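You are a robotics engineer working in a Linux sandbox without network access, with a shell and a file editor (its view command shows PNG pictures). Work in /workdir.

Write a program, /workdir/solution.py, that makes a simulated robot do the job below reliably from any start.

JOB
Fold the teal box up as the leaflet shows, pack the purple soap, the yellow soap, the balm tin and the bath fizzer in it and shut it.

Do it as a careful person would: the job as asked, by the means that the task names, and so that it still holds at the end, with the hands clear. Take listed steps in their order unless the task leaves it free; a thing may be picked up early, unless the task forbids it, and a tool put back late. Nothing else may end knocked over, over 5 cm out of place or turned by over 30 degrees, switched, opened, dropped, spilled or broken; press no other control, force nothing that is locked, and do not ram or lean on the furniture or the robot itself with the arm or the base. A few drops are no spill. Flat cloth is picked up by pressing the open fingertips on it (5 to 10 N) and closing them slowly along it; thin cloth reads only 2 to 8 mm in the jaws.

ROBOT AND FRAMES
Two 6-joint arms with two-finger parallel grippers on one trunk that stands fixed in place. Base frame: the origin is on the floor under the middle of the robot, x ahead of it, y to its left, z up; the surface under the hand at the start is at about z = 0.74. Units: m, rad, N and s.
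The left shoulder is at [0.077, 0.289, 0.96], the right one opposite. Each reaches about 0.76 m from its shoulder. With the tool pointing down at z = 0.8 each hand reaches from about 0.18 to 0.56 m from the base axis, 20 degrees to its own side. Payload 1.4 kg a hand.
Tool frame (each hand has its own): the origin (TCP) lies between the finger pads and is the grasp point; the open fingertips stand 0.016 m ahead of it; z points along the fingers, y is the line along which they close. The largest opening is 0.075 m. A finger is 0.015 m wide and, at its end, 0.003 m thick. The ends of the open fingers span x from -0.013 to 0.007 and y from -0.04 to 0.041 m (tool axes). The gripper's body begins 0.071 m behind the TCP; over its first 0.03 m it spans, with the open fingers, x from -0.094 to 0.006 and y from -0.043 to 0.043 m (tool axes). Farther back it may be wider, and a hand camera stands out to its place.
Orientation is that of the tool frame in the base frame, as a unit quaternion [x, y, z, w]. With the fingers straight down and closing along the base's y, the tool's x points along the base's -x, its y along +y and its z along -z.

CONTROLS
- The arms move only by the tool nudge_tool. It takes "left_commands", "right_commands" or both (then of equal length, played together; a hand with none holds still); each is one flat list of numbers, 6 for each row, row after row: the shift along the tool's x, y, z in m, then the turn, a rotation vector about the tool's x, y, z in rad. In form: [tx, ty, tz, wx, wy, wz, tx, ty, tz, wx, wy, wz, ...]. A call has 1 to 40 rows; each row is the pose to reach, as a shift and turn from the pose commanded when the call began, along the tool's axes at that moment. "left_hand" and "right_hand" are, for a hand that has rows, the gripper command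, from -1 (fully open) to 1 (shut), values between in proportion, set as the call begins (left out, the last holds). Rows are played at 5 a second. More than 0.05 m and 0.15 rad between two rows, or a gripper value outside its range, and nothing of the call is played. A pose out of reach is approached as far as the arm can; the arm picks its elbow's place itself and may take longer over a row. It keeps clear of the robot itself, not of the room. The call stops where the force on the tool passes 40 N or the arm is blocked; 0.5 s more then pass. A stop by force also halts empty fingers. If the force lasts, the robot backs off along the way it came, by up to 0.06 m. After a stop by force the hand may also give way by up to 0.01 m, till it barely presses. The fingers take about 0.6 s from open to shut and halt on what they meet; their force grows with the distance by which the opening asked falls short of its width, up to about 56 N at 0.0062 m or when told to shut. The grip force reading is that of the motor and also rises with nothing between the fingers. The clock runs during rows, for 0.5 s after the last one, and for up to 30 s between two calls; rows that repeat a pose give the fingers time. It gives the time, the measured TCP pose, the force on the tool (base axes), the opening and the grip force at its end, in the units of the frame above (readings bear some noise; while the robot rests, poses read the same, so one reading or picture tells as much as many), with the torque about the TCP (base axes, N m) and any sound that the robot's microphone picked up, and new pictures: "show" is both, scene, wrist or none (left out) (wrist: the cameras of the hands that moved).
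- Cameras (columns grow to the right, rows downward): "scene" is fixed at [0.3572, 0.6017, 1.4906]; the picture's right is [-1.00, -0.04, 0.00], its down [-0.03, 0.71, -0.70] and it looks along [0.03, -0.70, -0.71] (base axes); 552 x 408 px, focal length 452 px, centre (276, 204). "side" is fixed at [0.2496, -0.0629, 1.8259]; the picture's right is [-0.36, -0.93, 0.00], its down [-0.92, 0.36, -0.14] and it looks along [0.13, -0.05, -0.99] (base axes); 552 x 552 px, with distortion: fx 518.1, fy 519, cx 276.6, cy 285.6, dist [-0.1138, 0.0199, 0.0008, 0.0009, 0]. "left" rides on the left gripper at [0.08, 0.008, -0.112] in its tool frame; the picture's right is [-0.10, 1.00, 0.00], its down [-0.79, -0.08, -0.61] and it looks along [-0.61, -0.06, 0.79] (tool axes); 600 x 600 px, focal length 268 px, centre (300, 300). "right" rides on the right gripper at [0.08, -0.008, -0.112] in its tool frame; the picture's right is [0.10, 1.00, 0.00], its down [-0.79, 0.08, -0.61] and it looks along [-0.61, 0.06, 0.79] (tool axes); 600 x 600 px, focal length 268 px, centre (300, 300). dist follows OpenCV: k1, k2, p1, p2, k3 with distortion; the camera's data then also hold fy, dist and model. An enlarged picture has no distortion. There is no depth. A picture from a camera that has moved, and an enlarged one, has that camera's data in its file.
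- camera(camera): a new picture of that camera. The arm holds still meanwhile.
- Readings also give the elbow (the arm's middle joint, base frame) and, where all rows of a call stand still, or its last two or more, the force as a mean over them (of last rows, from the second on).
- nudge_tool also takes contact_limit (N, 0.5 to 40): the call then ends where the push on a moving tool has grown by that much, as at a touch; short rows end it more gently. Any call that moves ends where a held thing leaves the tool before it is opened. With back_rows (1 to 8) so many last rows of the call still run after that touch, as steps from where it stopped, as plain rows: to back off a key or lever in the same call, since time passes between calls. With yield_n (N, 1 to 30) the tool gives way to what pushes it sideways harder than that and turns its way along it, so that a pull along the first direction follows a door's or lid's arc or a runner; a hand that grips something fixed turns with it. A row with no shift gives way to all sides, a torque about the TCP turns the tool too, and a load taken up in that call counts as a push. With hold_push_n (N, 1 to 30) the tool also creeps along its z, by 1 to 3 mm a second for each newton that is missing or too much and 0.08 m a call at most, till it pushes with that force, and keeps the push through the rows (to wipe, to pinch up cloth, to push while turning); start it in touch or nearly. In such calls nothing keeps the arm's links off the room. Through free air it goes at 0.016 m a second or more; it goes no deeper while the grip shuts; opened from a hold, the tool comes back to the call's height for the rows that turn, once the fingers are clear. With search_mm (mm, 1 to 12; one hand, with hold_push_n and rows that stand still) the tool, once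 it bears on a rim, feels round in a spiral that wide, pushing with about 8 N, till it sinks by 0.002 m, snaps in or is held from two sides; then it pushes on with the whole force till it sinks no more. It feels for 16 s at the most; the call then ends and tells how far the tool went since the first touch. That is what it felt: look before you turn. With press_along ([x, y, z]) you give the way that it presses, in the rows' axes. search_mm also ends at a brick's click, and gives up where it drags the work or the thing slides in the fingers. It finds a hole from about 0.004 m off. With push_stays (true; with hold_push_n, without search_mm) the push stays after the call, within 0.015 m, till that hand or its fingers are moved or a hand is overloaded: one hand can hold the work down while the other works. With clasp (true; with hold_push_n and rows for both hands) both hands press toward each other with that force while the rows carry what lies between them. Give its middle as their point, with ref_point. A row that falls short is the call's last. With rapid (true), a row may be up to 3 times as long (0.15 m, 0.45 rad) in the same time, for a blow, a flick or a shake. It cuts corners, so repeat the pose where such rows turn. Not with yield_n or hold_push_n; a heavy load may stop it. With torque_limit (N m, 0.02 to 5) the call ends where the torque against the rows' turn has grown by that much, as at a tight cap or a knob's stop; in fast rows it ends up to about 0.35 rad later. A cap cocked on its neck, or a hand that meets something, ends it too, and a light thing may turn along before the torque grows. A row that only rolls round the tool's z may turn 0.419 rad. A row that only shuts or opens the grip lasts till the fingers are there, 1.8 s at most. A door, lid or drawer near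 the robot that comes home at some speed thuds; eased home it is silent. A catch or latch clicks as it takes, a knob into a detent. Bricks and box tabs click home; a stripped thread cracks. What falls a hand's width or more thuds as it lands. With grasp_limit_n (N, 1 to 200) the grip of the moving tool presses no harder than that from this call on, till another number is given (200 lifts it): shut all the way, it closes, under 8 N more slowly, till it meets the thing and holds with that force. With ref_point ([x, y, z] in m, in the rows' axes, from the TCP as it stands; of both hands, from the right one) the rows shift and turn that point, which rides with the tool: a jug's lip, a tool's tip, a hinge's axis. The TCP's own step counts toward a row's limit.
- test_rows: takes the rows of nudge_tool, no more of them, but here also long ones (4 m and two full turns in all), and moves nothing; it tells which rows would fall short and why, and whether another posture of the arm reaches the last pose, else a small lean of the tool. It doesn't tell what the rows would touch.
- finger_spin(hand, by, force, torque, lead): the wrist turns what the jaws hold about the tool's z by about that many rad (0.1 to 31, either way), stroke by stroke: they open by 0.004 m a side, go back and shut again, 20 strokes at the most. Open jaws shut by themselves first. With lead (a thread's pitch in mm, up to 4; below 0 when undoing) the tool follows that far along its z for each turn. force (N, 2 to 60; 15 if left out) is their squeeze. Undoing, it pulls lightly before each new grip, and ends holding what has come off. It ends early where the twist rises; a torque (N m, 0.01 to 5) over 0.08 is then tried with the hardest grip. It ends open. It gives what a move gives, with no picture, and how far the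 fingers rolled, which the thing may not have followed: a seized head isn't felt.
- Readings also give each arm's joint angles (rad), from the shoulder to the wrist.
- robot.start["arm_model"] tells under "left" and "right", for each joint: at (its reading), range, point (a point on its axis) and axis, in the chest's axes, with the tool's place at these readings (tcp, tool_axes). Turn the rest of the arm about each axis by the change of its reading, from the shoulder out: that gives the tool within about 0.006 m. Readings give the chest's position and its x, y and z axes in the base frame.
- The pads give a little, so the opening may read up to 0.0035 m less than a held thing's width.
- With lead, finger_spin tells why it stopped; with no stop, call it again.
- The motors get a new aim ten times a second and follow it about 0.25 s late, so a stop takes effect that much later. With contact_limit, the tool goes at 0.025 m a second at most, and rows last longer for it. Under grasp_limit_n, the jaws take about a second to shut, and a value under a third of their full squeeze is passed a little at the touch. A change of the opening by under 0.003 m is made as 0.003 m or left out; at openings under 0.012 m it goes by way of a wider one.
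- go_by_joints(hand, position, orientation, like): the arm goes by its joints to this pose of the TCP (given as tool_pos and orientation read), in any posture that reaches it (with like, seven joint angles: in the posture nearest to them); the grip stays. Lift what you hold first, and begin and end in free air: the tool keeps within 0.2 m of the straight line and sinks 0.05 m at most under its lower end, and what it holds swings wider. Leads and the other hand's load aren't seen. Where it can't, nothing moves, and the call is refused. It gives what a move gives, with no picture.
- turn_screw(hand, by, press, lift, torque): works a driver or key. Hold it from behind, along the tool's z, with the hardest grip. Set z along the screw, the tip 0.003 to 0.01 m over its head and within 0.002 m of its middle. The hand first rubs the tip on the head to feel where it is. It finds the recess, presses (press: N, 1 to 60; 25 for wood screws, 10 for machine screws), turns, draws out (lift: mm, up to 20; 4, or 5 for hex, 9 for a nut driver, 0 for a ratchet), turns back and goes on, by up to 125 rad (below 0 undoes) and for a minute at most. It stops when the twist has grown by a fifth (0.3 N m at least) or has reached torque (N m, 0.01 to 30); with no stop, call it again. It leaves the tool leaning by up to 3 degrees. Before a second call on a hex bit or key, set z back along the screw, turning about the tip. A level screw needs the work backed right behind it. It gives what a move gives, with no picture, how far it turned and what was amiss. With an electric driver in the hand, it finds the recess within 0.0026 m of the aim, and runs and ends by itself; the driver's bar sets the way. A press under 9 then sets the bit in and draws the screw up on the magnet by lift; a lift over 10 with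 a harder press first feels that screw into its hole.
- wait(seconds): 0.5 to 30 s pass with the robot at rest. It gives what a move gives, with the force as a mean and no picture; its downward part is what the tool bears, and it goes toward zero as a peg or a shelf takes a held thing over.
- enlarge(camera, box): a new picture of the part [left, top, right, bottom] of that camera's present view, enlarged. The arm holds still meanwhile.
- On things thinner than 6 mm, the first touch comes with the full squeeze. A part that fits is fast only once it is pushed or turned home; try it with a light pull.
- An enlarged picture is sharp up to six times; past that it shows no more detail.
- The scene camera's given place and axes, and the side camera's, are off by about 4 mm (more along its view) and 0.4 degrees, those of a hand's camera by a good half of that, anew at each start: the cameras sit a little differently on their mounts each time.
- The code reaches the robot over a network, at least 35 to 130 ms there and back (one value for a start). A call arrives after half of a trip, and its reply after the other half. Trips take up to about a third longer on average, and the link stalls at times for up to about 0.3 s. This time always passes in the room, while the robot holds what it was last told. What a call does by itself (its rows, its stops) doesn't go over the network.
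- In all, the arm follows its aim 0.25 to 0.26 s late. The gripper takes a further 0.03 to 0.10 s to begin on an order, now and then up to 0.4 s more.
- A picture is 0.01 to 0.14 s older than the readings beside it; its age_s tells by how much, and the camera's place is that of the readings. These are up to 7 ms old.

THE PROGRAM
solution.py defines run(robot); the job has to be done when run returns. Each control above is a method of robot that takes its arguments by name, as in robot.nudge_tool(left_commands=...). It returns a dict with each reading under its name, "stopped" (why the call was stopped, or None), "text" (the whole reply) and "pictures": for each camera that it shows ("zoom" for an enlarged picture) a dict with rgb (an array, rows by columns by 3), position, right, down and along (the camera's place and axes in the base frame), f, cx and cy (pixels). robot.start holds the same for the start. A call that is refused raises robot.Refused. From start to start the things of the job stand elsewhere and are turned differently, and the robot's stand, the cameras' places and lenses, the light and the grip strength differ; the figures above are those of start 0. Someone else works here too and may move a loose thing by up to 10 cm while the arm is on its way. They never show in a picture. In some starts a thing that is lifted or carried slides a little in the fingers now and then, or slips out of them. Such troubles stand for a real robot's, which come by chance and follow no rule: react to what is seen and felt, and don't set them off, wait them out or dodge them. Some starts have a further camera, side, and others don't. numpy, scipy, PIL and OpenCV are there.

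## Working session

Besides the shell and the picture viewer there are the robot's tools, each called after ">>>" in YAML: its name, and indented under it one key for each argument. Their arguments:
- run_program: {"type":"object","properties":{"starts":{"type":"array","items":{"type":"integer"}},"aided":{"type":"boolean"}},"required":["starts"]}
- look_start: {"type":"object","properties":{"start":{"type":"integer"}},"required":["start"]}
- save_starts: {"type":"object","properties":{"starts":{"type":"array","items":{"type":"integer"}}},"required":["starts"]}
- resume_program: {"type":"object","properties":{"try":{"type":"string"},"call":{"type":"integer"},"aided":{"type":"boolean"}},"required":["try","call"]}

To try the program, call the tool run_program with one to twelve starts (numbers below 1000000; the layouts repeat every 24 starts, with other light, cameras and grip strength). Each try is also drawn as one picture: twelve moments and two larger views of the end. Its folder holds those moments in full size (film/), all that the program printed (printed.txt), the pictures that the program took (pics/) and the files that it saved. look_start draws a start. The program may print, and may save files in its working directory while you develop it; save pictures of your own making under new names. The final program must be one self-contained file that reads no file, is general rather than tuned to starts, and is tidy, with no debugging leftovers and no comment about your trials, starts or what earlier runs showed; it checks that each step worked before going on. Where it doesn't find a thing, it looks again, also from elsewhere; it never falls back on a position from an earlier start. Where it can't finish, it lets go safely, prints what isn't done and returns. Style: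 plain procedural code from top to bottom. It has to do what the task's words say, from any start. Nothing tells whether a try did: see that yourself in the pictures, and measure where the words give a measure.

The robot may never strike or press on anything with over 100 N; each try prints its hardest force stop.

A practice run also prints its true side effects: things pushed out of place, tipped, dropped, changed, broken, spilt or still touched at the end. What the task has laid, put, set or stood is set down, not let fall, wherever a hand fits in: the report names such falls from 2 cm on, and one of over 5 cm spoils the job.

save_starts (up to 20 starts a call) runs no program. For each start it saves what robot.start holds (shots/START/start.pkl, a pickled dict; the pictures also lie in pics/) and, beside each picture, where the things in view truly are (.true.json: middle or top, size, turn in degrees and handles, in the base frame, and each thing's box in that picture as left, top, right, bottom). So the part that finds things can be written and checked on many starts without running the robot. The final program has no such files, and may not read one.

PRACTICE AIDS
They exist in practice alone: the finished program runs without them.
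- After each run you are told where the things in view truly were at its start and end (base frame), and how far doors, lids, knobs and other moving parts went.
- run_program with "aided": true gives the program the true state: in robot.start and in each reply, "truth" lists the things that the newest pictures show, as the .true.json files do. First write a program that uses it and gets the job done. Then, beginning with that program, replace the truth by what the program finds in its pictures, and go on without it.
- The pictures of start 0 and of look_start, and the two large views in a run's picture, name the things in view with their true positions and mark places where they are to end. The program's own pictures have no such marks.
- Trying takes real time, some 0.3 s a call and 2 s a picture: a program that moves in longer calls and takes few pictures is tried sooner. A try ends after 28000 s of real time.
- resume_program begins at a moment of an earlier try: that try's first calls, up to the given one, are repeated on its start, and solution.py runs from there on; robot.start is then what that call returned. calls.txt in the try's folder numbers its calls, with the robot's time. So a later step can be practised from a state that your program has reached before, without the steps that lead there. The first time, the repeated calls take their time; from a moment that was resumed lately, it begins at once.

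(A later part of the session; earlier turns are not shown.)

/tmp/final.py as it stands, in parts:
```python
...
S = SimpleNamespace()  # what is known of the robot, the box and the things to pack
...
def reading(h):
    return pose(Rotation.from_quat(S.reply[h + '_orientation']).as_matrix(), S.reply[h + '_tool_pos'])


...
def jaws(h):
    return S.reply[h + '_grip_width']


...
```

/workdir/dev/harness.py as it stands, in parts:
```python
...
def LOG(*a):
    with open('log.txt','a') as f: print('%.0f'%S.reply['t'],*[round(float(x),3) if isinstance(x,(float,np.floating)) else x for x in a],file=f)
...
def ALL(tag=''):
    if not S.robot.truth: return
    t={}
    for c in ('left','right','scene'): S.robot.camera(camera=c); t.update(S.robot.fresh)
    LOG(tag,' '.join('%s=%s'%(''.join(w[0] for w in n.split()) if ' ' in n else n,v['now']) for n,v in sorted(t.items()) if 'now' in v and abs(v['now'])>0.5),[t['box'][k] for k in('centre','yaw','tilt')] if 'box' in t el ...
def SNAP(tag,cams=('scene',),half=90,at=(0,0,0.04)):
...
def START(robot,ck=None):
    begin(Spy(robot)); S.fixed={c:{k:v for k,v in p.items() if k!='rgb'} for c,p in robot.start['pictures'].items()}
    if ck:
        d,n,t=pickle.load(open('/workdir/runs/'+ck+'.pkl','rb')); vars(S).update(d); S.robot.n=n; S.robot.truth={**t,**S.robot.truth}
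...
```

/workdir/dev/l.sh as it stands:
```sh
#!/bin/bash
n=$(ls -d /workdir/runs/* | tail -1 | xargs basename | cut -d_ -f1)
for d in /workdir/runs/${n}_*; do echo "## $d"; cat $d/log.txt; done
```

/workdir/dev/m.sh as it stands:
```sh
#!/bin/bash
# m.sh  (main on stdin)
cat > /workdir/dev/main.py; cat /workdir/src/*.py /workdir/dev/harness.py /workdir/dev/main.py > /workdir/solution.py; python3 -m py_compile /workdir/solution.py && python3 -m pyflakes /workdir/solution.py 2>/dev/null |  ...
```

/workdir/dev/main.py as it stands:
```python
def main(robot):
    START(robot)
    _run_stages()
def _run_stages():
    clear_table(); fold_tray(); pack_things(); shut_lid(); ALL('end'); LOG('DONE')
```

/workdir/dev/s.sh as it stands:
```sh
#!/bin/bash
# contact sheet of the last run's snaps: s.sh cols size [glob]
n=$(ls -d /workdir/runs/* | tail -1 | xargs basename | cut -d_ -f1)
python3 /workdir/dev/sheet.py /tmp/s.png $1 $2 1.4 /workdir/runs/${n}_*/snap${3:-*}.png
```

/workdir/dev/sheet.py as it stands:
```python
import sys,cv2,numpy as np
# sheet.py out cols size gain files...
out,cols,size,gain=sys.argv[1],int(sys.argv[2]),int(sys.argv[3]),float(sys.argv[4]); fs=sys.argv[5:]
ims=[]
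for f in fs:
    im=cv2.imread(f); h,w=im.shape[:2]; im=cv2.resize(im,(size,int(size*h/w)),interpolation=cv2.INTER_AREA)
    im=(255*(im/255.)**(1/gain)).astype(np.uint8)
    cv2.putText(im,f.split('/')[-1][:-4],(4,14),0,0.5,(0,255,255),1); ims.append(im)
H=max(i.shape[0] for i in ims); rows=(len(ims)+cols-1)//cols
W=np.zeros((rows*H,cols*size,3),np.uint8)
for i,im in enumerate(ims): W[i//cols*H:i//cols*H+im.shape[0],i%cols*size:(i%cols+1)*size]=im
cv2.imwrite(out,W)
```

>>> run_program:
  starts: [13,15,16,17,20,23]
  aided: true

```text
start 13: the program ran to its end; ended at 160 s after 126 calls; force stops 0; side effects: none; picture: runs/127_start13/film.png
truly, at the start (base frame, m): teal box middle [0.436, -0.09, 0.741], turned -87.0 degrees; purple soap middle [0.436, 0.165, 0.751], turned -26.0 degrees; teal box inside top [0.438, -0.09, 0.743], turned -87.0 degrees; yellow soap middle [0.437, -0.319, 0.751], turned 88.0 degrees; balm tin middle [0.674, 0.156, 0.75], turned 65.0 degrees; bath fizzer middle [0.377, -0.403, 0.752], turned -91.0 degrees; teal box right front ear middle [0.341, -0.208, 0.741], turned to -0.0 degrees (shut 90.0, open 0.0); teal box left front ear middle [0.33, 0.018, 0.741], turned to -0.0 degrees (shut 90.0, open 0.0); teal box right side middle [0.441, -0.204, 0.741], turned to 0.0 degrees (shut 90.0, open 0.0); teal box front wall middle [0.338, -0.095, 0.741], turned to -0.0 degrees (shut 90.0, open 0.0); teal box wall top middle [0.313, -0.096, 0.741], turned to -0.0 degrees (shut 90.0, open 0.0); teal box inner wall middle [0.288, -0.097, 0.741], turned to 0.0 degrees (shut 90.0, open 0.0); teal box left side middle [0.431, 0.023, 0.741], turned to 0.0 degrees (shut 90.0, open 0.0); teal box right back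 ear middle [0.539, -0.199, 0.741], turned to 0.0 degrees (shut 90.0, open 0.0); teal box back wall middle [0.534, -0.086, 0.741], turned to -0.0 degrees (shut 90.0, open 0.0); teal box left back ear middle [0.528, 0.027, 0.741], turned to 0.0 degrees (shut 90.0, open 0.0)
truly, at the end (base frame, m): teal box middle [0.436, -0.09, 0.741], turned -87.0 degrees; purple soap middle [0.304, 0.437, 0.751], turned -1.0 degrees; teal box inside top [0.438, -0.09, 0.743], turned -87.0 degrees; yellow soap middle [0.277, -0.371, 0.751], turned 180.0 degrees; balm tin middle [0.674, 0.156, 0.75], turned 65.0 degrees; bath fizzer middle [0.377, -0.403, 0.752], turned -91.0 degrees; teal box right front ear middle [0.341, -0.208, 0.741], turned to -0.0 degrees (shut 90.0, open 0.0); teal box right side middle [0.441, -0.204, 0.741], turned to 0.0 degrees (shut 90.0, open 0.0); teal box right back ear middle [0.539, -0.199, 0.741], turned to 0.0 degrees (shut 90.0, open 0.0); teal box front wall middle [0.338, -0.095, 0.741], turned to -0.0 degrees (shut 90.0, open 0.0); teal box wall top middle [0.313, -0.096, 0.741], turned to -0.0 degrees (shut 90.0, open 0.0); teal box inner wall middle [0.288, -0.097, 0.741], turned to 0.0 degrees (shut 90.0, open 0.0); teal box back wall middle [0.534, -0.086, 0.741], turned to -0.0 degrees (shut 90.0, open 0.0); teal box left side middle [0.431, 0.023, 0.741], turned to 0.0 degrees (shut 90.0, open 0.0); teal box left front ear middle [0.33, 0.018, 0.741], turned to -0.0 degrees (shut 90.0, open 0.0); teal box right lid wing middle [0.634, -0.185, 0.741], turned to 0.0 degrees (shut 90.0, open 0.0)
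truly, parts that move: teal box right front ear turns from 90 (shut) to 0 (open) degrees: -0 at the start, -0 to -0 on the way, -0 at the end; teal box left front ear turns from 90 (shut) to 0 (open) degrees: -0 at the start, -0 to -0 on the way, -0 at the end; teal box right side turns from 90 (shut) to 0 (open) degrees: 0 at the start, 0 to 0 on the way, 0 at the end; teal box front wall turns from 90 (shut) to 0 (open) degrees: -0 at the start, -0 to -0 on the way, -0 at the end; teal box wall top turns from 90 (shut) to 0 (open) degrees: -0 at the start, -0 to -0 on the way, -0 at the end; teal box inner wall turns from 90 (shut) to 0 (open) degrees: 0 at the start, 0 to 0 on the way, 0 at the end; teal box left side turns from 90 (shut) to 0 (open) degrees: 0 at the start, 0 to 0 on the way, 0 at the end; teal box right back ear turns from 90 (shut) to 0 (open) degrees: 0 at the start, 0 to 0 on the way, 0 at the end

start 15: the program ran to its end; ended at 834 s after 604 calls; force stops 0; side effects: none; picture: runs/127_start15/film.png
truly, at the start (base frame, m): teal box middle [0.306, -0.084, 0.741], turned -82.0 degrees; purple soap middle [0.371, 0.194, 0.751], turned -121.0 degrees; teal box inside top [0.307, -0.084, 0.743], turned -82.0 degrees; yellow soap middle [0.324, -0.295, 0.751], turned 60.0 degrees; balm tin middle [0.416, 0.28, 0.75], turned 32.0 degrees; bath fizzer middle [0.266, -0.441, 0.752], turned 140.0 degrees; teal box left side middle [0.289, 0.028, 0.741], turned to 0.0 degrees (shut 90.0, open 0.0); teal box left front ear middle [0.19, 0.013, 0.741], turned to -0.0 degrees (shut 90.0, open 0.0); teal box left back ear middle [0.386, 0.042, 0.741], turned to 0.0 degrees (shut 90.0, open 0.0); teal box right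 side middle [0.322, -0.196, 0.741], turned to 0.0 degrees (shut 90.0, open 0.0); teal box right front ear middle [0.223, -0.211, 0.741], turned to -0.0 degrees (shut 90.0, open 0.0); teal box front wall middle [0.208, -0.099, 0.741], turned to -0.0 degrees (shut 90.0, open 0.0); teal box wall top middle [0.184, -0.102, 0.741], turned to -0.0 degrees (shut 90.0, open 0.0); teal box back wall middle [0.403, -0.07, 0.741], turned to -0.0 degrees (shut 90.0, open 0.0); teal box right back ear middle [0.419, -0.182, 0.741], turned to 0.0 degrees (shut 90.0, open 0.0); teal box inner wall middle [0.16, -0.106, 0.741], turned to 0.0 degrees (shut 90.0, open 0.0)
truly, at the end (base frame, m): teal box middle [0.373, -0.077, 0.741], turned -1.0 degrees; purple soap middle [0.414, -0.04, 0.754], turned 178.0 degrees; teal box inside top [0.373, -0.075, 0.743], turned -1.0 degrees; yellow soap middle [0.329, -0.095, 0.754], turned -1.0 degrees; balm tin middle [0.334, -0.039, 0.753], turned 36.0 degrees; bath fizzer middle [0.408, -0.095, 0.755], turned 174.0 degrees; teal box wall top middle [0.372, -0.15, 0.785], turned to 89.1 degrees (shut 90.0, open 0.0); teal box left front ear middle [0.307, -0.149, 0.763], turned to 89.5 degrees (shut 90.0, open 0.0); teal box left lid wing middle [0.288, -0.072, 0.767], turned to 98.1 degrees (shut 90.0, open 0.0); teal box lid middle [0.373, -0.071, 0.783], turned to 91.9 degrees (shut 90.0, open 0.0); teal box lid flap middle [0.372, -0.143, 0.765], turned to 88.0 degrees (shut 90.0, open 0.0); teal box left side middle [0.281, -0.076, 0.763], turned to 89.1 degrees (shut 90.0, open 0.0); teal box inner wall middle [0.372, -0.146, 0.763], turned to 90.0 degrees (shut 90.0, open 0.0); teal box front wall middle [0.372, -0.154, 0.763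], turned to 89.3 degrees (shut 90.0, open 0.0); teal box left back ear middle [0.306, -0.002, 0.763], turned to 89.4 degrees (shut 90.0, open 0.0); teal box back wall middle [0.374, 0.0, 0.763], turned to 88.9 degrees (shut 90.0, open 0.0)
truly, parts that move: teal box left side turns from 90 (shut) to 0 (open) degrees: 0 at the start, 0 to 136 on the way, 89.1 at the end; teal box left front ear turns from 90 (shut) to 0 (open) degrees: -0 at the start, -3.5 to 148.6 on the way, 89.5 at the end; teal box left back ear turns from 90 (shut) to 0 (open) degrees: 0 at the start, -3.4 to 146.4 on the way, 89.4 at the end; teal box right side turns from 90 (shut) to 0 (open) degrees: 0 at the start, 0 to 135.8 on the way, 89.1 at the end; teal box right front ear turns from 90 (shut) to 0 (open) degrees: -0 at the start, -3 to 154.8 on the way, 89.5 at the end; teal box front wall turns from 90 (shut) to 0 (open) degrees: -0 at the start, -0 to 92.2 on the way, 89.3 at the end; teal box wall top turns from 90 (shut) to 0 (open) degrees: -0 at the start, -0 to 98.3 on the way, 89.1 at the end; teal box back wall turns from 90 (shut) to 0 (open) degrees: -0 at the start, -1.2 to 90.7 on the way, 88.9 at the end

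start 16: the program ran to its end; ended at 754 s after 611 calls; force stops 0; side effects: none; picture: runs/127_start16/film.png
truly, at the start (base frame, m): teal box middle [0.45, -0.14, 0.741], turned -100.0 degrees; purple soap middle [0.57, 0.192, 0.751], turned 80.0 degrees; teal box inside top [0.452, -0.14, 0.743], turned -100.0 degrees; yellow soap middle [0.459, -0.355, 0.751], turned -158.0 degrees; balm tin middle [0.474, 0.092, 0.75], turned -99.0 degrees; bath fizzer middle [0.45, -0.506, 0.752], turned 76.0 degrees; teal box right front ear middle [0.331, -0.233, 0.741], turned to -0.0 degrees (shut 90.0, open 0.0); teal box right side middle [0.43, -0.251, 0.741], turned to 0.0 degrees (shut 90.0, open 0.0); teal box wall top middle [0.329, -0.118, 0.741], turned to -0.0 degrees (shut 90.0, open 0.0); teal box inner wall middle [0.305, -0.114, 0.741], turned to 0.0 degrees (shut 90.0, open 0.0); teal box front wall middle [0.353, -0.122, 0.741], turned to -0.0 degrees (shut 90.0, open 0.0); teal box right back ear middle [0.526, -0.268, 0.741], turned to 0.0 degrees (shut 90.0, open 0.0); teal box left front ear middle [0.371, -0.011, 0.741], turned to -0.0 degrees (shut 90.0, open 0.0); teal box back wall middle [0.547, -0.157, 0.741], turned to -0.0 degrees (shut 90.0, open 0.0); teal box left side middle [0.47, -0.028, 0.741], turned to 0.0 degrees (shut 90.0, open 0.0); teal box right lid wing middle [0.623, -0.275, 0.741], turned to 0.0 degrees (shut 90.0, open 0.0)
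truly, at the end (base frame, m): teal box middle [0.375, -0.058, 0.741], turned 1.0 degrees; purple soap middle [0.296, 0.436, 0.751], turned -1.0 degrees; teal box inside top [0.375, -0.056, 0.743], turned 1.0 degrees; yellow soap middle [0.28, -0.369, 0.751], turned 179.0 degrees; balm tin middle [0.395, 0.439, 0.75], turned -49.0 degrees; bath fizzer middle [0.333, -0.08, 0.755], turned 154.0 degrees; teal box wall top middle [0.376, -0.132, 0.784], turned to 91.1 degrees (shut 90.0, open 0.0); teal box left front ear middle [0.311, -0.132, 0.763], turned to 89.5 degrees (shut 90.0, open 0.0); teal box front wall middle [0.376, -0.135, 0.763], turned to 89.3 degrees (shut 90.0, open 0.0); teal box inner wall middle [0.376, -0.128, 0.763], turned to 88.0 degrees (shut 90.0, open 0.0); teal box left side middle [0.283, -0.059, 0.763], turned to 89.2 degrees (shut 90.0, open 0.0); teal box left lid wing middle [0.27, 0.135, 0.742], turned to 0.5 degrees (shut 90.0, open 0.0); teal box lid middle [0.373, 0.133, 0.741], turned to -0.0 degrees (shut 90.0, open 0.0); teal box left back ear middle [0.307, 0.017, 0.763], turned to 84.8 degrees (shut 90.0, open 0.0); teal box lid flap middle [0.373, 0.222, 0.742], turned to 0.2 degrees (shut 90.0, open 0.0); teal box right front ear middle [0.44, -0.131, 0.763], turned to 89.5 degrees (shut 90.0, open 0.0)
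truly, parts that move: teal box right front ear turns from 90 (shut) to 0 (open) degrees: -0 at the start, -2.3 to 156.6 on the way, 89.5 at the end; teal box right side turns from 90 (shut) to 0 (open) degrees: 0 at the start, 0 to 135.5 on the way, 89.2 at the end; teal box wall top turns from 90 (shut) to 0 (open) degrees: -0 at the start, -0 to 98.9 on the way, 91.1 at the end; teal box inner wall turns from 90 (shut) to 0 (open) degrees: 0 at the start, 0 to 110.1 on the way, 88 at the end; teal box front wall turns from 90 (shut) to 0 (open) degrees: -0 at the start, -0 to 92.1 on the way, 89.3 at the end; teal box right back ear turns from 90 (shut) to 0 (open) degrees: 0 at the start, -2.3 to 151.2 on the way, 87 at the end; teal box left front ear turns from 90 (shut) to 0 (open) degrees: -0 at the start, -3.6 to 146.9 on the way, 89.5 at the end; teal box back wall turns from 90 (shut) to 0 (open) degrees: -0 at the start, -1.1 to 0.3 on the way, 0 at the end

start 17: the program ran to its end; ended at 193 s after 125 calls; force stops 0; side effects: none; picture: runs/127_start17/film.png
truly, at the start (base frame, m): teal box middle [0.331, -0.127, 0.741], turned -67.0 degrees; purple soap middle [0.245, 0.113, 0.751], turned -143.0 degrees; teal box inside top [0.333, -0.127, 0.743], turned -67.0 degrees; yellow soap middle [0.316, -0.412, 0.751], turned -83.0 degrees; balm tin middle [0.395, 0.201, 0.75], turned -34.0 degrees; bath fizzer middle [0.465, -0.37, 0.752], turned -128.0 degrees; teal box left side middle [0.287, -0.023, 0.741], turned to 0.0 degrees (shut 90.0, open 0.0); teal box right front ear middle [0.283, -0.27, 0.741], turned to -0.0 degrees (shut 90.0, open 0.0); teal box left back ear middle [0.377, 0.015, 0.741], turned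 to 0.0 degrees (shut 90.0, open 0.0); teal box right side middle [0.375, -0.231, 0.741], turned to 0.0 degrees (shut 90.0, open 0.0); teal box left front ear middle [0.195, -0.062, 0.741], turned to -0.0 degrees (shut 90.0, open 0.0); teal box right back ear middle [0.465, -0.193, 0.741], turned to 0.0 degrees (shut 90.0, open 0.0); teal box back wall middle [0.422, -0.089, 0.741], turned to -0.0 degrees (shut 90.0, open 0.0); teal box left lid wing middle [0.47, 0.043, 0.741], turned to 0.0 degrees (shut 90.0, open 0.0); teal box front wall middle [0.241, -0.166, 0.741], turned to -0.0 degrees (shut 90.0, open 0.0); teal box wall top middle [0.218, -0.175, 0.741], turned to -0.0 degrees (shut 90.0, open 0.0)
truly, at the end (base frame, m): teal box middle [0.331, -0.127, 0.741], turned -67.0 degrees; purple soap middle [0.245, 0.113, 0.751], turned -143.0 degrees; teal box inside top [0.333, -0.127, 0.743], turned -67.0 degrees; yellow soap middle [0.316, -0.412, 0.751], turned -83.0 degrees; balm tin middle [0.297, 0.444, 0.75], turned 15.0 degrees; bath fizzer middle [0.383, -0.465, 0.752], turned -75.0 degrees; teal box left side middle [0.287, -0.023, 0.741], turned to 0.0 degrees (shut 90.0, open 0.0); teal box left back ear middle [0.377, 0.015, 0.741], turned to 0.0 degrees (shut 90.0, open 0.0); teal box left front ear middle [0.195, -0.062, 0.741], turned to -0.0 degrees (shut 90.0, open 0.0); teal box front wall middle [0.241, -0.166, 0.741], turned to -0.0 degrees (shut 90.0, open 0.0); teal box wall top middle [0.218, -0.175, 0.741], turned to -0.0 degrees (shut 90.0, open 0.0); teal box inner wall middle [0.195, -0.185, 0.741], turned to -0.0 degrees (shut 90.0, open 0.0); teal box right side middle [0.375, -0.231, 0.741], turned to 0.0 degrees (shut 90.0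, open 0.0); teal box left lid wing middle [0.47, 0.043, 0.741], turned to 0.0 degrees (shut 90.0, open 0.0); teal box back wall middle [0.422, -0.089, 0.741], turned to -0.0 degrees (shut 90.0, open 0.0); teal box right front ear middle [0.283, -0.27, 0.741], turned to -0.0 degrees (shut 90.0, open 0.0)
truly, parts that move: teal box left side turns from 90 (shut) to 0 (open) degrees: 0 at the start, 0 to 0 on the way, 0 at the end; teal box right front ear turns from 90 (shut) to 0 (open) degrees: -0 at the start, -0 to -0 on the way, -0 at the end; teal box left back ear turns from 90 (shut) to 0 (open) degrees: 0 at the start, 0 to 0 on the way, 0 at the end; teal box right side turns from 90 (shut) to 0 (open) degrees: 0 at the start, 0 to 0 on the way, 0 at the end; teal box left front ear turns from 90 (shut) to 0 (open) degrees: -0 at the start, -0 to -0 on the way, -0 at the end; teal box right back ear turns from 90 (shut) to 0 (open) degrees: 0 at the start, 0 to 0 on the way, 0 at the end; teal box back wall turns from 90 (shut) to 0 (open) degrees: -0 at the start, -0 to -0 on the way, -0 at the end; teal box left lid wing turns from 90 (shut) to 0 (open) degrees: 0 at the start, 0 to 0 on the way, 0 at the end

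start 20: the program ran to its end; ended at 887 s after 627 calls; force stops 0; side effects: none; picture: runs/127_start20/film.png
truly, at the start (base frame, m): teal box middle [0.357, -0.078, 0.741], turned -95.0 degrees; purple soap middle [0.263, 0.134, 0.751], turned 87.0 degrees; teal box inside top [0.359, -0.078, 0.743], turned -95.0 degrees; yellow soap middle [0.457, -0.253, 0.751], turned -81.0 degrees; balm tin middle [0.486, 0.136, 0.75], turned -172.0 degrees; bath fizzer middle [0.549, -0.286, 0.752], turned -144.0 degrees; teal box left front ear middle [0.266, 0.044, 0.741], turned to -0.0 degrees (shut 90.0, open 0.0); teal box left side middle [0.366, 0.035, 0.741], turned to 0.0 degrees (shut 90.0, open 0.0); teal box right side middle [0.347, -0.19, 0.741], turned to 0.0 degrees (shut 90.0, open 0.0); teal box right front ear middle [0.247, -0.182, 0.741], turned to -0.0 degrees (shut 90.0, open 0.0); teal box left back ear middle [0.464, 0.027, 0.741], turned to 0.0 degrees (shut 90.0, open 0.0); teal box right back ear middle [0.445, -0.198, 0.741], turned to 0.0 degrees (shut 90.0, open 0.0); teal box front wall middle [0.259, -0.069, 0.741], turned to -0.0 degrees (shut 90.0, open 0.0); teal box wall top middle [0.234, -0.067, 0.741], turned to -0.0 degrees (shut 90.0, open 0.0); teal box inner wall middle [0.21, -0.065, 0.741], turned to 0.0 degrees (shut 90.0, open 0.0); teal box back wall middle [0.455, -0.086, 0.741], turned to -0.0 degrees (shut 90.0, open 0.0)
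truly, at the end (base frame, m): teal box middle [0.377, -0.07, 0.741], turned -1.0 degrees; purple soap middle [0.34, -0.034, 0.754], turned 179.0 degrees; teal box inside top [0.377, -0.068, 0.743], turned -1.0 degrees; yellow soap middle [0.411, -0.089, 0.754], turned -1.0 degrees; balm tin middle [0.417, -0.036, 0.753], turned -148.0 degrees; bath fizzer middle [0.336, -0.089, 0.755], turned -48.0 degrees; teal box wall top middle [0.376, -0.143, 0.785], turned to 81.0 degrees (shut 90.0, open 0.0); teal box left front ear middle [0.312, -0.142, 0.763], turned to 89.5 degrees (shut 90.0, open 0.0); teal box lid middle [0.377, -0.063, 0.784], turned to 93.3 degrees (shut 90.0, open 0.0); teal box left lid wing middle [0.292, -0.064, 0.767], turned to 95.0 degrees (shut 90.0, open 0.0); teal box lid flap middle [0.376, -0.135, 0.765], turned to 86.3 degrees (shut 90.0, open 0.0); teal box inner wall middle [0.376, -0.139, 0.764], turned to 97.9 degrees (shut 90.0, open 0.0); teal box front wall middle [0.376, -0.146, 0.763], turned to 89.4 degrees (shut 90.0, open 0.0); teal box left side middle [0.285, -0.069, 0.763], turned to 89.2 degrees (shut 90.0, open 0.0); teal box left back ear middle [0.311, 0.004, 0.763], turned to 89.9 degrees (shut 90.0, open 0.0); teal box right front ear middle [0.441, -0.144, 0.763], turned to 89.5 degrees (shut 90.0, open 0.0)
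truly, parts that move: teal box left front ear turns from 90 (shut) to 0 (open) degrees: -0 at the start, -2.7 to 148.4 on the way, 89.5 at the end; teal box left side turns from 90 (shut) to 0 (open) degrees: 0 at the start, 0 to 135.7 on the way, 89.2 at the end; teal box right side turns from 90 (shut) to 0 (open) degrees: 0 at the start, 0 to 135.4 on the way, 89.2 at the end; teal box right front ear turns from 90 (shut) to 0 (open) degrees: -0 at the start, -2.2 to 155.1 on the way, 89.5 at the end; teal box left back ear turns from 90 (shut) to 0 (open) degrees: 0 at the start, -2.7 to 148.8 on the way, 89.9 at the end; teal box right back ear turns from 90 (shut) to 0 (open) degrees: 0 at the start, -2.2 to 149.6 on the way, 89.9 at the end; teal box front wall turns from 90 (shut) to 0 (open) degrees: -0 at the start, -0 to 91.3 on the way, 89.4 at the end; teal box wall top turns from 90 (shut) to 0 (open) degrees: -0 at the start, -0 to 98.4 on the way, 81 at the end

start 23: the program ran to its end; ended at 896 s after 631 calls; force stops 0; side effects: none; picture: runs/127_start23/film.png
truly, at the start (base frame, m): teal box middle [0.401, 0.146, 0.741], turned -91.0 degrees; purple soap middle [0.282, 0.376, 0.751], turned 52.0 degrees; teal box inside top [0.402, 0.146, 0.743], turned -91.0 degrees; yellow soap middle [0.435, -0.123, 0.751], turned 0.0 degrees; balm tin middle [0.382, 0.371, 0.75], turned -11.0 degrees; bath fizzer middle [0.299, -0.161, 0.752], turned -36.0 degrees; teal box left front ear middle [0.302, 0.261, 0.741], turned to -0.0 degrees (shut 90.0, open 0.0); teal box right front ear middle [0.299, 0.035, 0.741], turned to -0.0 degrees (shut 90.0, open 0.0); teal box left side middle [0.402, 0.26, 0.741], turned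 to 0.0 degrees (shut 90.0, open 0.0); teal box front wall middle [0.302, 0.148, 0.741], turned to -0.0 degrees (shut 90.0, open 0.0); teal box wall top middle [0.278, 0.148, 0.741], turned to -0.0 degrees (shut 90.0, open 0.0); teal box inner wall middle [0.253, 0.148, 0.741], turned to 0.0 degrees (shut 90.0, open 0.0); teal box right side middle [0.399, 0.033, 0.741], turned to 0.0 degrees (shut 90.0, open 0.0); teal box left back ear middle [0.5, 0.258, 0.741], turned to 0.0 degrees (shut 90.0, open 0.0); teal box back wall middle [0.499, 0.145, 0.741], turned to -0.0 degrees (shut 90.0, open 0.0); teal box right back ear middle [0.497, 0.032, 0.741], turned to 0.0 degrees (shut 90.0, open 0.0)
truly, at the end (base frame, m): teal box middle [0.379, -0.064, 0.741], turned 1.0 degrees; purple soap middle [0.339, -0.032, 0.754], turned -1.0 degrees; teal box inside top [0.379, -0.063, 0.743], turned 1.0 degrees; yellow soap middle [0.413, -0.079, 0.754], turned 1.0 degrees; balm tin middle [0.416, -0.026, 0.753], turned -24.0 degrees; bath fizzer middle [0.337, -0.084, 0.755], turned -70.0 degrees; teal box wall top middle [0.38, -0.138, 0.785], turned to 80.8 degrees (shut 90.0, open 0.0); teal box left front ear middle [0.316, -0.139, 0.763], turned to 89.5 degrees (shut 90.0, open 0.0); teal box lid middle [0.379, -0.059, 0.783], turned to 91.4 degrees (shut 90.0, open 0.0); teal box lid flap middle [0.38, -0.131, 0.765], turned to 88.7 degrees (shut 90.0, open 0.0); teal box inner wall middle [0.38, -0.134, 0.764], turned to 98.1 degrees (shut 90.0, open 0.0); teal box left lid wing middle [0.295, -0.063, 0.767], turned to 99.5 degrees (shut 90.0, open 0.0); teal box front wall middle [0.38, -0.141, 0.763], turned to 89.4 degrees (shut 90.0, open 0.0); teal box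 left side middle [0.288, -0.066, 0.763], turned to 89.1 degrees (shut 90.0, open 0.0); teal box right front ear middle [0.445, -0.137, 0.763], turned to 89.5 degrees (shut 90.0, open 0.0); teal box left back ear middle [0.311, 0.008, 0.763], turned to 89.5 degrees (shut 90.0, open 0.0)
truly, parts that move: teal box left front ear turns from 90 (shut) to 0 (open) degrees: -0 at the start, -4.3 to 151.7 on the way, 89.5 at the end; teal box right front ear turns from 90 (shut) to 0 (open) degrees: -0 at the start, -1.3 to 147.6 on the way, 89.5 at the end; teal box left side turns from 90 (shut) to 0 (open) degrees: 0 at the start, 0 to 136.4 on the way, 89.1 at the end; teal box front wall turns from 90 (shut) to 0 (open) degrees: -0 at the start, -0 to 90 on the way, 89.4 at the end; teal box wall top turns from 90 (shut) to 0 (open) degrees: -0 at the start, -0 to 98 on the way, 80.8 at the end; teal box inner wall turns from 90 (shut) to 0 (open) degrees: 0 at the start, -0.1 to 109.4 on the way, 98.1 at the end; teal box right side turns from 90 (shut) to 0 (open) degrees: 0 at the start, 0 to 134.9 on the way, 89.1 at the end; teal box left back ear turns from 90 (shut) to 0 (open) degrees: 0 at the start, -4.2 to 149.1 on the way, 89.5 at the end
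```

```bash
cd /workdir && dev/l.sh | grep "##\|!!\| end \|DONE\|Failed:" | grep -v "LOOK True\|heard: click" | cut -c1-230 | awk '{k=$2 $3 $5 $6 $7; if ($1=="##") delete c; if (c[k]++<2) print}'
```

```text
## /workdir/runs/127_start13
68 !!LIMIT left joint 3 8.9 call 51 pick_up
72 !!UNSEEN balm tin
72 !!LIMIT left joint 3 8.9 call 53 rise
73 !!LIMIT left joint 4 0.0 call 54 views_from
75 !!FAILED park ['balm tin'] the balm tin has been moved
84 !!UNSEEN balm tin
85 !!LIMIT left joint 4 0.0 call 64 views_from
87 !!FAILED park ['balm tin'] the balm tin has been moved
    clear_table(); fold_tray(); pack_things(); shut_lid(); ALL('end'); LOG('DONE')
<run_path>.Failed: the balm tin has been moved
## /workdir/runs/127_start15
834 end bw=88.9 fw=89.3 iw=90.0 lbe=89.4 lfe=89.5 ls=89.1 lw=98.1 lid=91.9 tuck=88.0 wt=89.1 [[0.373, -0.077, 0.741], -1.0, 0]
834 DONE
## /workdir/runs/127_start16
69 !!UNSEEN yellow soap
90 !!FAILED park ['yellow soap'] the yellow soap was not found
524 !!UNSEEN yellow soap
545 !!FAILED pack ['yellow soap'] the yellow soap was not found
575 !!FAILED pack ['yellow soap'] the yellow soap was not found
<run_path>.Failed: the yellow soap was not found
## /workdir/runs/127_start17
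70 !!STOP 55 None ["ched as far as the arm can: row 1 (row 1: the arm would meet the robot's body; short by 0.013 m and 0.017 rad)"]
71 !!FAILED park ['purple soap'] a move was cut short
88 !!STOP 65 None ["ched as far as the arm can: row 1 (row 1: the arm would meet the robot's body; short by 0.012 m and 0.017 rad)"]
89 !!FAILED park ['purple soap'] a move was cut short
105 !!STOP 75 None ["ched as far as the arm can: row 1 (row 1: the arm would meet the robot's body; short by 0.012 m and 0.017 rad)"]
122 !!STOP 85 None ["oached as far as the arm can: row 1 (row 1: the arm would meet the robot's body; short by 0.011 m and 0.0 rad)"]
140 !!STOP 95 None ["ched as far as the arm can: row 1 (row 1: the arm would meet the robot's body; short by 0.013 m and 0.017 rad)"]
157 !!STOP 105 None ["ched as far as the arm can: row 1 (row 1: the arm would meet the robot's body; short by 0.012 m and 0.017 rad)"]
174 !!STOP 115 None ["oached as far as the arm can: row 1 (row 1: the arm would meet the robot's body; short by 0.011 m and 0.0 rad)"]
192 !!STOP 125 None ["ched as far as the arm can: row 1 (row 1: the arm would meet the robot's body; short by 0.013 m and 0.017 rad)"]
<run_path>.Failed: a move was cut short
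## /workdir/runs/127_start20
618 !!FAILED fold_flap ['right wing'] the right wing does not stay in
887 end fw=89.4 iw=97.9 lbe=89.9 lfe=89.5 ls=89.2 lw=95.0 lid=93.3 rfe=89.5 tuck=86.3 wt=81.0 [[0.377, -0.07, 0.741], -1.0, 0]
887 DONE
## /workdir/runs/127_start23
86 !!UNSEEN yellow soap
89 !!FAILED park ['yellow soap'] the yellow soap has been moved
298 !! the right forearm leant on something, up to 4 N
625 !!LIMIT left joint 4 -1.0 call 427 fold_over
895 end fw=89.4 iw=98.1 lbe=89.5 lfe=89.5 ls=89.1 lw=99.5 lid=91.4 rfe=89.5 tuck=88.7 wt=80.8 [[0.379, -0.064, 0.741], 1.0, 0]
895 DONE
```

```bash
cd /workdir && for s in 20 23 15; do echo "## $s"; sed -n '/checkpoint crease_front/,/checkpoint lock_front/p' runs/127_start$s/log.txt | grep -v "found\|gripped" | cut -c1-170; grep -o "^[0-9]* [a-z]* \|wt=[0-9.]*" runs/127_start$s/log.txt | tr -d '\n' | grep -o "[0-9]* \(back\|lid\|end\) wt=[0-9]*\.[0-9]" | tr '\n' ';'; echo; done
```

```text
## 20
383 == checkpoint crease_front call 247
400 bent fw=45.2 wt=36.6 iw=15.9
406 bent fw=-0.0 wt=88.4 iw=15.1
416 top fw=16.8 iw=4.5 lbe=85.7 lfe=85.0 ls=79.2 rfe=89.1 wt=49.7 [[0.377, -0.059, 0.742], 0.0, 0]
416 == checkpoint crease_top call 271
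425 up 0.05 fw=71.1 wt=65.5 iw=5.4 ls=79.2 rs=80.2 lfe=85.0 rfe=89.1 [0.0042 0.048 ] [ 0.2  3.1 -0.4]
428 over 0.05 fw=89.4 wt=64.9 iw=6.4 ls=80.7 rs=81.6 lfe=104.0 rfe=102.2 [-0.0306  0.0542] [ 0.1  1.6 -1.4]
432 flat 0.05 fw=91.3 wt=86.5 iw=12.1 ls=91.3 rs=91.0 lfe=109.1 rfe=107.2 [-0.033  0.038] [ 0.1 -1.7 -8.8]
434 eased 0.05 fw=90.8 wt=75.2 iw=8.9 ls=87.3 rs=86.1 lfe=95.2 rfe=100.1 [-0.0335  0.0471] [ 0.3  0.2 -1.7]
437 bent 0.05 fw=90.4 wt=98.3 iw=41.6 ls=90.5 rs=91.7 lfe=92.2 rfe=92.8 [-0.0301  0.0158] [-0.4 -2.6 -5.7]
441 down 0.05 fw=89.9 wt=97.9 iw=52.5 ls=90.5 rs=91.4 lfe=89.6 rfe=90.6 [-0.0303 -0.0015] [ 0.2 -3.7 -7.4]
444 pinched 0.008 fw=89.9 wt=71.4 iw=108.8 ls=88.2 rs=88.2 lfe=89.6 rfe=89.6 [-0.01    0.0029] [-0.  -0.3  0.8]
446 !! heard: click, click
449 ('seat', 15.3) 0.009 fw=89.6 wt=80.3 iw=100.2 ls=88.5 rs=88.5 lfe=89.6 rfe=89.6 [-0.0093 -0.0025] [ -0.3  -0.  -18.4]
460 pressed 0.0 fw=89.4 wt=80.9 iw=98.0 ls=88.6 rs=88.6 lfe=89.6 rfe=89.6 [-0.0039  0.0406] [ -0.1   0.4 -22.3]
466 == checkpoint lock_front call 312
798 back wt=81.0;801 lid wt=81.0;865 lid wt=81.0;887 lid wt=81.0;887 end wt=81.0;
## 23
394 == checkpoint crease_front call 259
411 bent fw=50.8 wt=42.4 iw=5.9
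418 bent fw=2.0 wt=98.0 iw=5.5
428 top fw=20.1 lbe=85.9 lfe=86.9 ls=79.6 rfe=84.5 wt=55.6 [[0.382, -0.048, 0.742], 3.0, 0]
428 == checkpoint crease_top call 283
437 up 0.05 fw=74.0 wt=67.8 iw=1.8 ls=79.6 rs=79.6 lfe=86.9 rfe=85.6 [0.0081 0.0458] [ 0.2  3.8 -0.2]
440 over 0.05 fw=89.5 wt=66.3 iw=3.3 ls=81.3 rs=81.1 lfe=103.4 rfe=103.7 [-0.0319  0.0559] [ 0.3  2.2 -1.4]
445 flat 0.05 fw=85.0 wt=95.5 iw=8.9 ls=91.8 rs=91.9 lfe=101.2 rfe=101.3 [-0.0307  0.0353] [ 0.8 -1.1 -7.7]
447 eased 0.05 fw=84.9 wt=85.7 iw=5.9 ls=87.3 rs=87.3 lfe=96.3 rfe=96.0 [-0.0321  0.0451] [ 0.2  0.6 -0.9]
450 bent 0.05 fw=85.9 wt=92.7 iw=24.4 ls=91.8 rs=91.8 lfe=94.6 rfe=94.4 [-0.0297  0.027 ] [  0.9  -1.5 -11.3]
454 down 0.051 fw=87.8 wt=94.0 iw=47.9 ls=89.9 rs=89.9 lfe=89.4 rfe=89.4 [-0.0314 -0.0033] [ 0.9 -3.5 -7. ]
458 pinched 0.009 fw=90.0 wt=71.0 iw=109.2 ls=88.2 rs=88.2 lfe=89.6 rfe=89.6 [-0.0056 -0.0004] [-0.5  0.5  1. ]
463 ('seat', 15.6) 0.009 fw=89.9 wt=71.9 iw=108.3 ls=88.2 rs=88.2 lfe=89.6 rfe=89.6 [-0.0043 -0.0065] [  1.6   0.9 -18.8]
469 pinched 0.009 fw=90.0 wt=70.8 iw=109.4 ls=88.2 rs=88.2 lfe=89.6 rfe=89.6 [-0.0034  0.0082] [-0.1 -0.1  0.5]
471 !! heard: click, click
474 ('seat', 16.4) 0.009 fw=89.8 wt=80.3 iw=100.2 ls=88.6 rs=88.6 lfe=89.6 rfe=89.6 [-0.0035  0.0008] [  1.6   0.5 -17.8]
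485 pressed 0.0 fw=89.4 wt=81.0 iw=97.9 ls=88.6 rs=88.6 lfe=89.5 rfe=89.5 [0.002  0.0365] [  1.8   0.9 -20.9]
491 == checkpoint lock_front call 332
801 back wt=80.8;804 lid wt=80.8;872 lid wt=80.8;895 lid wt=80.8;895 end wt=80.8;
## 15
361 == checkpoint crease_front call 243
377 bent fw=42.7 wt=41.3 iw=14.4
384 bent fw=-0.0 wt=91.5 iw=11.8
394 top fw=16.4 iw=1.4 lbe=84.3 lfe=85.1 ls=79.4 rfe=88.7 wt=51.3 [[0.374, -0.061, 0.742], 1.0, 0]
394 == checkpoint crease_top call 267
404 up 0.05 fw=74.2 wt=65.5 iw=2.1 ls=79.3 rs=80.4 lfe=85.6 rfe=88.7 [0.0055 0.0471] [ 0.1  3.3 -0.6]
406 over 0.05 fw=92.2 wt=62.5 iw=3.8 ls=81.1 rs=81.9 lfe=106.1 rfe=104.5 [-0.0256  0.0535] [-0.2  3.3 -2.7]
410 flat 0.05 fw=91.4 wt=87.0 iw=8.3 ls=90.4 rs=90.3 lfe=108.3 rfe=107.6 [-0.026   0.0417] [ -0.1  -0.9 -11.1]
412 eased 0.05 fw=90.7 wt=80.1 iw=5.4 ls=89.6 rs=87.7 lfe=93.5 rfe=96.6 [-0.0272  0.0467] [ 0.   1.4 -2.2]
415 bent 0.05 fw=90.6 wt=98.3 iw=47.6 ls=90.3 rs=90.7 lfe=91.1 rfe=92.4 [-0.0265  0.0162] [-0.5 -2.1 -6.4]
419 down 0.05 fw=90.2 wt=97.7 iw=50.9 ls=90.3 rs=90.6 lfe=89.7 rfe=89.8 [-0.0307  0.0005] [ 0.5 -3.9 -8.7]
422 pinched 0.008 fw=89.9 wt=71.3 iw=109.0 ls=88.2 rs=88.2 lfe=89.6 rfe=89.6 [-0.008   0.0058] [ 0.2  0.  -0.1]
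424 !! heard: click, click
428 ('seat', 15.5) 0.009 fw=89.7 wt=80.4 iw=100.1 ls=88.6 rs=88.6 lfe=89.6 rfe=89.6 [-0.0069  0.0023] [ -0.1  -0.5 -19.8]
438 pressed 0.0 fw=89.6 wt=90.2 iw=88.8 ls=89.1 rs=89.1 lfe=89.6 rfe=89.6 [-0.0032  0.0412] [ -0.2  -0.7 -23. ]
444 == checkpoint lock_front call 308
744 back wt=89.1;747 lid wt=89.1;812 lid wt=89.1;834 lid wt=89.1;834 end wt=89.1;
```

```bash
cd /workdir && for s in 15 20; do echo "## $s"; awk '{printf "%s:%s%s ", $1, int($2), substr($4,1,1)}' runs/125_start$s/calls.txt | tr ' ' '\n' | tail -150 | tr '\n' ' '; echo; done
```

```text
## 15
309:490c 310:491n 311:491c 312:492n 313:495n 314:501n 315:503n 316:504n 317:505n 318:507n 319:507c 320:508n 321:508c 322:509c 323:510n 324:513n 325:513c 326:514n 327:514c 328:515n 329:519n 330:525n 331:526n 332:527n 333:529n 334:530n 335:530c 336:532n 337:532c 338:532c 339:536n 340:537n 341:537c 342:539n 343:541n 344:543n 345:545n 346:547n 347:549n 348:549n 349:553n 350:553c 351:554c 352:557n 353:562n 354:564n 355:567n 356:569n 357:572n 358:573n 359:574n 360:574n 361:576n 362:582w 363:586n 364:586c 365:586c 366:591n 367:595n 368:595c 369:595c 370:599n 371:600n 372:600c 373:602n 374:603n 375:603n 376:606n 377:607n 378:609n 379:611n 380:613n 381:613n 382:617n 383:617c 384:618c 385:621n 386:625n 387:625n 388:627n 389:628n 390:632n 391:633g 392:633g 393:634n 394:634c 395:635c 396:638n 397:642n 398:642n 399:645n 400:646n 401:650n 402:650g 403:651g 404:652n 405:652c 406:652c 407:656n 408:659n 409:660n 410:662n 411:663n 412:666n 413:667g 414:668g 415:669n 416:669c 417:669c 418:673n 419:676n 420:677n 421:679n 422:679n 423:683n 424:684g 425:685g 426:685n 427:686c 428:686c 429:689n 430:692n 431:693n 432:695n 433:696n 434:700n 435:701g 436:702g 437:703n 438:703c 439:703c 440:707n 441:710n 442:710n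 443:712n 444:713n 445:717n 446:717g 447:718g 448:719n 449:719c 450:719c 451:723n 452:726n 453:727n 454:729n 455:730n 456:734n 457:734g 458:735g 
## 20
226:380n 227:380c 228:380c 229:382n 230:384n 231:386n 232:388n 233:389n 234:390n 235:396n 236:397n 237:402w 238:406n 239:408n 240:410n 241:412n 242:412c 243:412c 244:413n 245:413c 246:413c 247:415n 248:418n 249:421n 250:421n 251:422n 252:423n 253:427n 254:429n 255:432n 256:434n 257:437n 258:440n 259:443n 260:444n 261:444n 262:445n 263:447n 264:448n 265:450n 266:452n 267:455n 268:457n 269:458n 270:459n 271:460n 272:462n 273:466n 274:467n 275:468n 276:469n 277:471n 278:473n 279:476n 280:478n 281:479n 282:480n 283:482n 284:483n 285:487n 286:488n 287:490n 288:491n 289:493n 290:494n 291:498n 292:499n 293:501n 294:502n 295:503n 296:505n 297:509n 298:510n 299:511n 300:512n 301:514n 302:515n 303:517n 304:518n 305:519n 306:522n 307:524n 308:526n 309:528n 310:528c 311:528c 312:529n 313:530n 314:531n 315:532n 316:533n 317:533c 318:533c 319:535n 320:538n 321:541n 322:542n 323:542n 324:543n 325:547n 326:548n 327:550n 328:551n 329:554n 330:555n 331:557n 332:559n 333:561n 334:563n 335:564n 336:565n 337:565c 338:565c 339:568n 340:571n 341:573n 342:574n 343:575n 344:576n 345:580n 346:581n 347:582n 348:583n 349:585n 350:587n 351:589n 352:591n 353:592n 354:593n 355:595n 356:596n 357:596c 358:596c 359:598n 360:601n 361:604n 362:605n 363:606n 364:607n 365:610n 366:611n 367:612n 368:613n 369:616n 370:617n 371:619n 372:621n 373:622n 374:624n 375:625n 
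```

```bash
cd /workdir && dev/m.sh <<'EOF'
def main(robot):
    START(robot)
    LOG([l for l in robot.start['text'].split('\n') if 'reach' in l or 'stop' in l.lower()], reading('left'), jaws('right'))
    ALL('now')
    S.place = np.array([0.38, -0.06, np.pi / 2])
    SNAP('a', ('scene', 'side', 'left', 'right'), 60, (-0.06, 0, 0.03))
EOF
```

```text
(no output)
```

>>> resume_program:
  try: "125_start15"
  call: 386
  aided: true

```text
start 15: the program ran to its end; ended at 625 s after 5 calls; force stops 0; side effects: none; picture: runs/128_start15/film.png
truly, at the start (base frame, m): teal box middle [0.306, -0.084, 0.741], turned -82.0 degrees; purple soap middle [0.371, 0.194, 0.751], turned -121.0 degrees; teal box inside top [0.307, -0.084, 0.743], turned -82.0 degrees; yellow soap middle [0.324, -0.295, 0.751], turned 60.0 degrees; balm tin middle [0.416, 0.28, 0.75], turned 32.0 degrees; bath fizzer middle [0.266, -0.441, 0.752], turned 140.0 degrees; teal box left side middle [0.289, 0.028, 0.741], turned to 0.0 degrees (shut 90.0, open 0.0); teal box left front ear middle [0.19, 0.013, 0.741], turned to -0.0 degrees (shut 90.0, open 0.0); teal box left back ear middle [0.386, 0.042, 0.741], turned to 0.0 degrees (shut 90.0, open 0.0); teal box right side middle [0.322, -0.196, 0.741], turned to 0.0 degrees (shut 90.0, open 0.0); teal box right front ear middle [0.223, -0.211, 0.741], turned to -0.0 degrees (shut 90.0, open 0.0); teal box front wall middle [0.208, -0.099, 0.741], turned to -0.0 degrees (shut 90.0, open 0.0); teal box wall top middle [0.184, -0.102, 0.741], turned to -0.0 degrees (shut 90.0, open 0.0); teal box back wall middle [0.403, -0.07, 0.741], turned to -0.0 degrees (shut 90.0, open 0.0); teal box right back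 ear middle [0.419, -0.182, 0.741], turned to 0.0 degrees (shut 90.0, open 0.0); teal box inner wall middle [0.16, -0.106, 0.741], turned to 0.0 degrees (shut 90.0, open 0.0)
truly, at the end (base frame, m): teal box middle [0.368, -0.061, 0.741], turned 2.0 degrees; purple soap middle [0.408, -0.027, 0.754], turned -179.0 degrees; teal box inside top [0.368, -0.06, 0.743], turned 2.0 degrees; yellow soap middle [0.327, -0.083, 0.754], turned 1.0 degrees; balm tin middle [0.33, -0.03, 0.753], turned 36.0 degrees; bath fizzer middle [0.405, -0.082, 0.755], turned 175.0 degrees; teal box left lid wing middle [0.261, 0.13, 0.746], turned to 16.7 degrees (shut 90.0, open 0.0); teal box right lid wing middle [0.447, 0.135, 0.758], turned to 100.8 degrees (shut 90.0, open 0.0); teal box right back ear middle [0.434, 0.016, 0.763], turned to 84.8 degrees (shut 90.0, open 0.0); teal box lid middle [0.363, 0.13, 0.742], turned to 0.0 degrees (shut 90.0, open 0.0); teal box back wall middle [0.366, 0.037, 0.741], turned to 0.0 degrees (shut 90.0, open 0.0); teal box lid flap middle [0.361, 0.218, 0.742], turned to 0.3 degrees (shut 90.0, open 0.0); teal box left back ear middle [0.299, 0.012, 0.763], turned to 85.0 degrees (shut 90.0, open 0.0); teal box right side middle [0.46, -0.059, 0.763], turned to 89.2 degrees (shut 90.0, open 0.0); teal box left side middle [0.277, -0.064, 0.763], turned to 89.2 degrees (shut 90.0, open 0.0); teal box wall top middle [0.37, -0.135, 0.784], turned to 90.7 degrees (shut 90.0, open 0.0)
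truly, parts that move: teal box left side turns from 90 (shut) to 0 (open) degrees: 0 at the start, 0 to 136.7 on the way, 89.2 at the end; teal box left front ear turns from 90 (shut) to 0 (open) degrees: -0 at the start, -4.9 to 150.4 on the way, 89.5 at the end; teal box left back ear turns from 90 (shut) to 0 (open) degrees: 0 at the start, -4.9 to 147.9 on the way, 85 at the end; teal box right side turns from 90 (shut) to 0 (open) degrees: 0 at the start, 0 to 135.7 on the way, 89.2 at the end; teal box right front ear turns from 90 (shut) to 0 (open) degrees: -0 at the start, -2.8 to 153.2 on the way, 89.5 at the end; teal box front wall turns from 90 (shut) to 0 (open) degrees: -0 at the start, -0 to 92 on the way, 89.3 at the end; teal box wall top turns from 90 (shut) to 0 (open) degrees: -0 at the start, -0 to 98.6 on the way, 90.7 at the end; teal box back wall turns from 90 (shut) to 0 (open) degrees: -0 at the start, -1 to 0.4 on the way, 0 at the end
```

>>> resume_program:
  try: "125_start20"
  call: 273
  aided: true

```text
start 20: the program ran to its end; ended at 467 s after 5 calls; force stops 0; side effects: gift box is still touched; gift box front is still touched; gift box inner is still touched; picture: runs/129_start20/film.png
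truly, at the start (base frame, m): teal box middle [0.357, -0.078, 0.741], turned -95.0 degrees; purple soap middle [0.263, 0.134, 0.751], turned 87.0 degrees; teal box inside top [0.359, -0.078, 0.743], turned -95.0 degrees; yellow soap middle [0.457, -0.253, 0.751], turned -81.0 degrees; balm tin middle [0.486, 0.136, 0.75], turned -172.0 degrees; bath fizzer middle [0.549, -0.286, 0.752], turned -144.0 degrees; teal box left front ear middle [0.266, 0.044, 0.741], turned to -0.0 degrees (shut 90.0, open 0.0); teal box left side middle [0.366, 0.035, 0.741], turned to 0.0 degrees (shut 90.0, open 0.0); teal box right side middle [0.347, -0.19, 0.741], turned to 0.0 degrees (shut 90.0, open 0.0); teal box right front ear middle [0.247, -0.182, 0.741], turned to -0.0 degrees (shut 90.0, open 0.0); teal box left back ear middle [0.464, 0.027, 0.741], turned to 0.0 degrees (shut 90.0, open 0.0); teal box right back ear middle [0.445, -0.198, 0.741], turned to 0.0 degrees (shut 90.0, open 0.0); teal box front wall middle [0.259, -0.069, 0.741], turned to -0.0 degrees (shut 90.0, open 0.0); teal box wall top middle [0.234, -0.067, 0.741], turned to -0.0 degrees (shut 90.0, open 0.0); teal box inner wall middle [0.21, -0.065, 0.741], turned to 0.0 degrees (shut 90.0, open 0.0); teal box back wall middle [0.455, -0.086, 0.741], turned to -0.0 degrees (shut 90.0, open 0.0)
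truly, at the end (base frame, m): teal box middle [0.379, -0.066, 0.741], turned 0.0 degrees; purple soap middle [0.393, 0.433, 0.751], turned -180.0 degrees; teal box inside top [0.379, -0.064, 0.743], turned 0.0 degrees; yellow soap middle [0.384, -0.369, 0.751], turned 0.0 degrees; balm tin middle [0.298, 0.431, 0.75], turned -120.0 degrees; bath fizzer middle [0.28, -0.366, 0.752], turned -72.0 degrees; teal box front wall middle [0.379, -0.142, 0.763], turned to 90.6 degrees (shut 90.0, open 0.0); teal box inner wall middle [0.379, -0.136, 0.767], turned to 119.2 degrees (shut 90.0, open 0.0); teal box wall top middle [0.379, -0.139, 0.786], turned to 60.2 degrees (shut 90.0, open 0.0); teal box back wall middle [0.379, 0.032, 0.742], turned to 0.0 degrees (shut 90.0, open 0.0); teal box right front ear middle [0.444, -0.139, 0.764], turned to 90.0 degrees (shut 90.0, open 0.0); teal box left back ear middle [0.311, 0.009, 0.764], turned to 86.0 degrees (shut 90.0, open 0.0); teal box left front ear middle [0.314, -0.139, 0.764], turned to 90.0 degrees (shut 90.0, open 0.0); teal box right back ear middle [0.447, 0.009, 0.764], turned to 86.6 degrees (shut 90.0, open 0.0); teal box left side middle [0.287, -0.066, 0.763], turned to 87.7 degrees (shut 90.0, open 0.0); teal box right side middle [0.471, -0.066, 0.763], turned to 87.7 degrees (shut 90.0, open 0.0)
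truly, parts that move: teal box left front ear turns from 90 (shut) to 0 (open) degrees: -0 at the start, -4.4 to 148.5 on the way, 90 at the end; teal box left side turns from 90 (shut) to 0 (open) degrees: 0 at the start, 0 to 136.5 on the way, 87.7 at the end; teal box right side turns from 90 (shut) to 0 (open) degrees: 0 at the start, 0 to 135.3 on the way, 87.7 at the end; teal box right front ear turns from 90 (shut) to 0 (open) degrees: -0 at the start, -2 to 156.7 on the way, 90 at the end; teal box left back ear turns from 90 (shut) to 0 (open) degrees: 0 at the start, -4.3 to 149.5 on the way, 86 at the end; teal box right back ear turns from 90 (shut) to 0 (open) degrees: 0 at the start, -2 to 150.6 on the way, 86.6 at the end; teal box front wall turns from 90 (shut) to 0 (open) degrees: -0 at the start, -0 to 91.2 on the way, 90.6 at the end; teal box wall top turns from 90 (shut) to 0 (open) degrees: -0 at the start, -0 to 60.2 on the way, 60.2 at the end
```

```bash
cd /workdir && cat runs/128*/log.txt runs/129*/log.txt; dev/s.sh 2 560
```

```text
625 ["left hand out of reach, approached as far as the arm can: row 12 (row 12: the arm would meet the robot's body; short by 0.004 m and 0.0 rad)"] [[-0.1128  0.9721  0.2055  0.2365]
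 [ 0.9925  0.1201 -0.0231  0.1545]
 [-0.0471  0.2014 -0.9784  0.8206]
 [ 0.      0.      0.      1.    ]] 0.0
625 now lbe=85.0 ls=89.2 lw=16.7 rbe=84.8 rfe=89.5 rs=89.2 rw=100.8 wt=90.7 [[0.368, -0.061, 0.741], 2.0, 0]
466 [] [[-0.9999 -0.0131  0.0054  0.3613]
 [-0.0141  0.8748 -0.4842 -0.0261]
 [ 0.0016 -0.4842 -0.8749  0.7576]
 [ 0.      0.      0.      1.    ]] 0.009
466 now fw=90.6 iw=119.2 lbe=86.0 lfe=90.0 ls=87.7 rbe=86.6 rfe=90.0 rs=87.7 wt=60.2 [[0.379, -0.066, 0.741], 0.0, 0]
```

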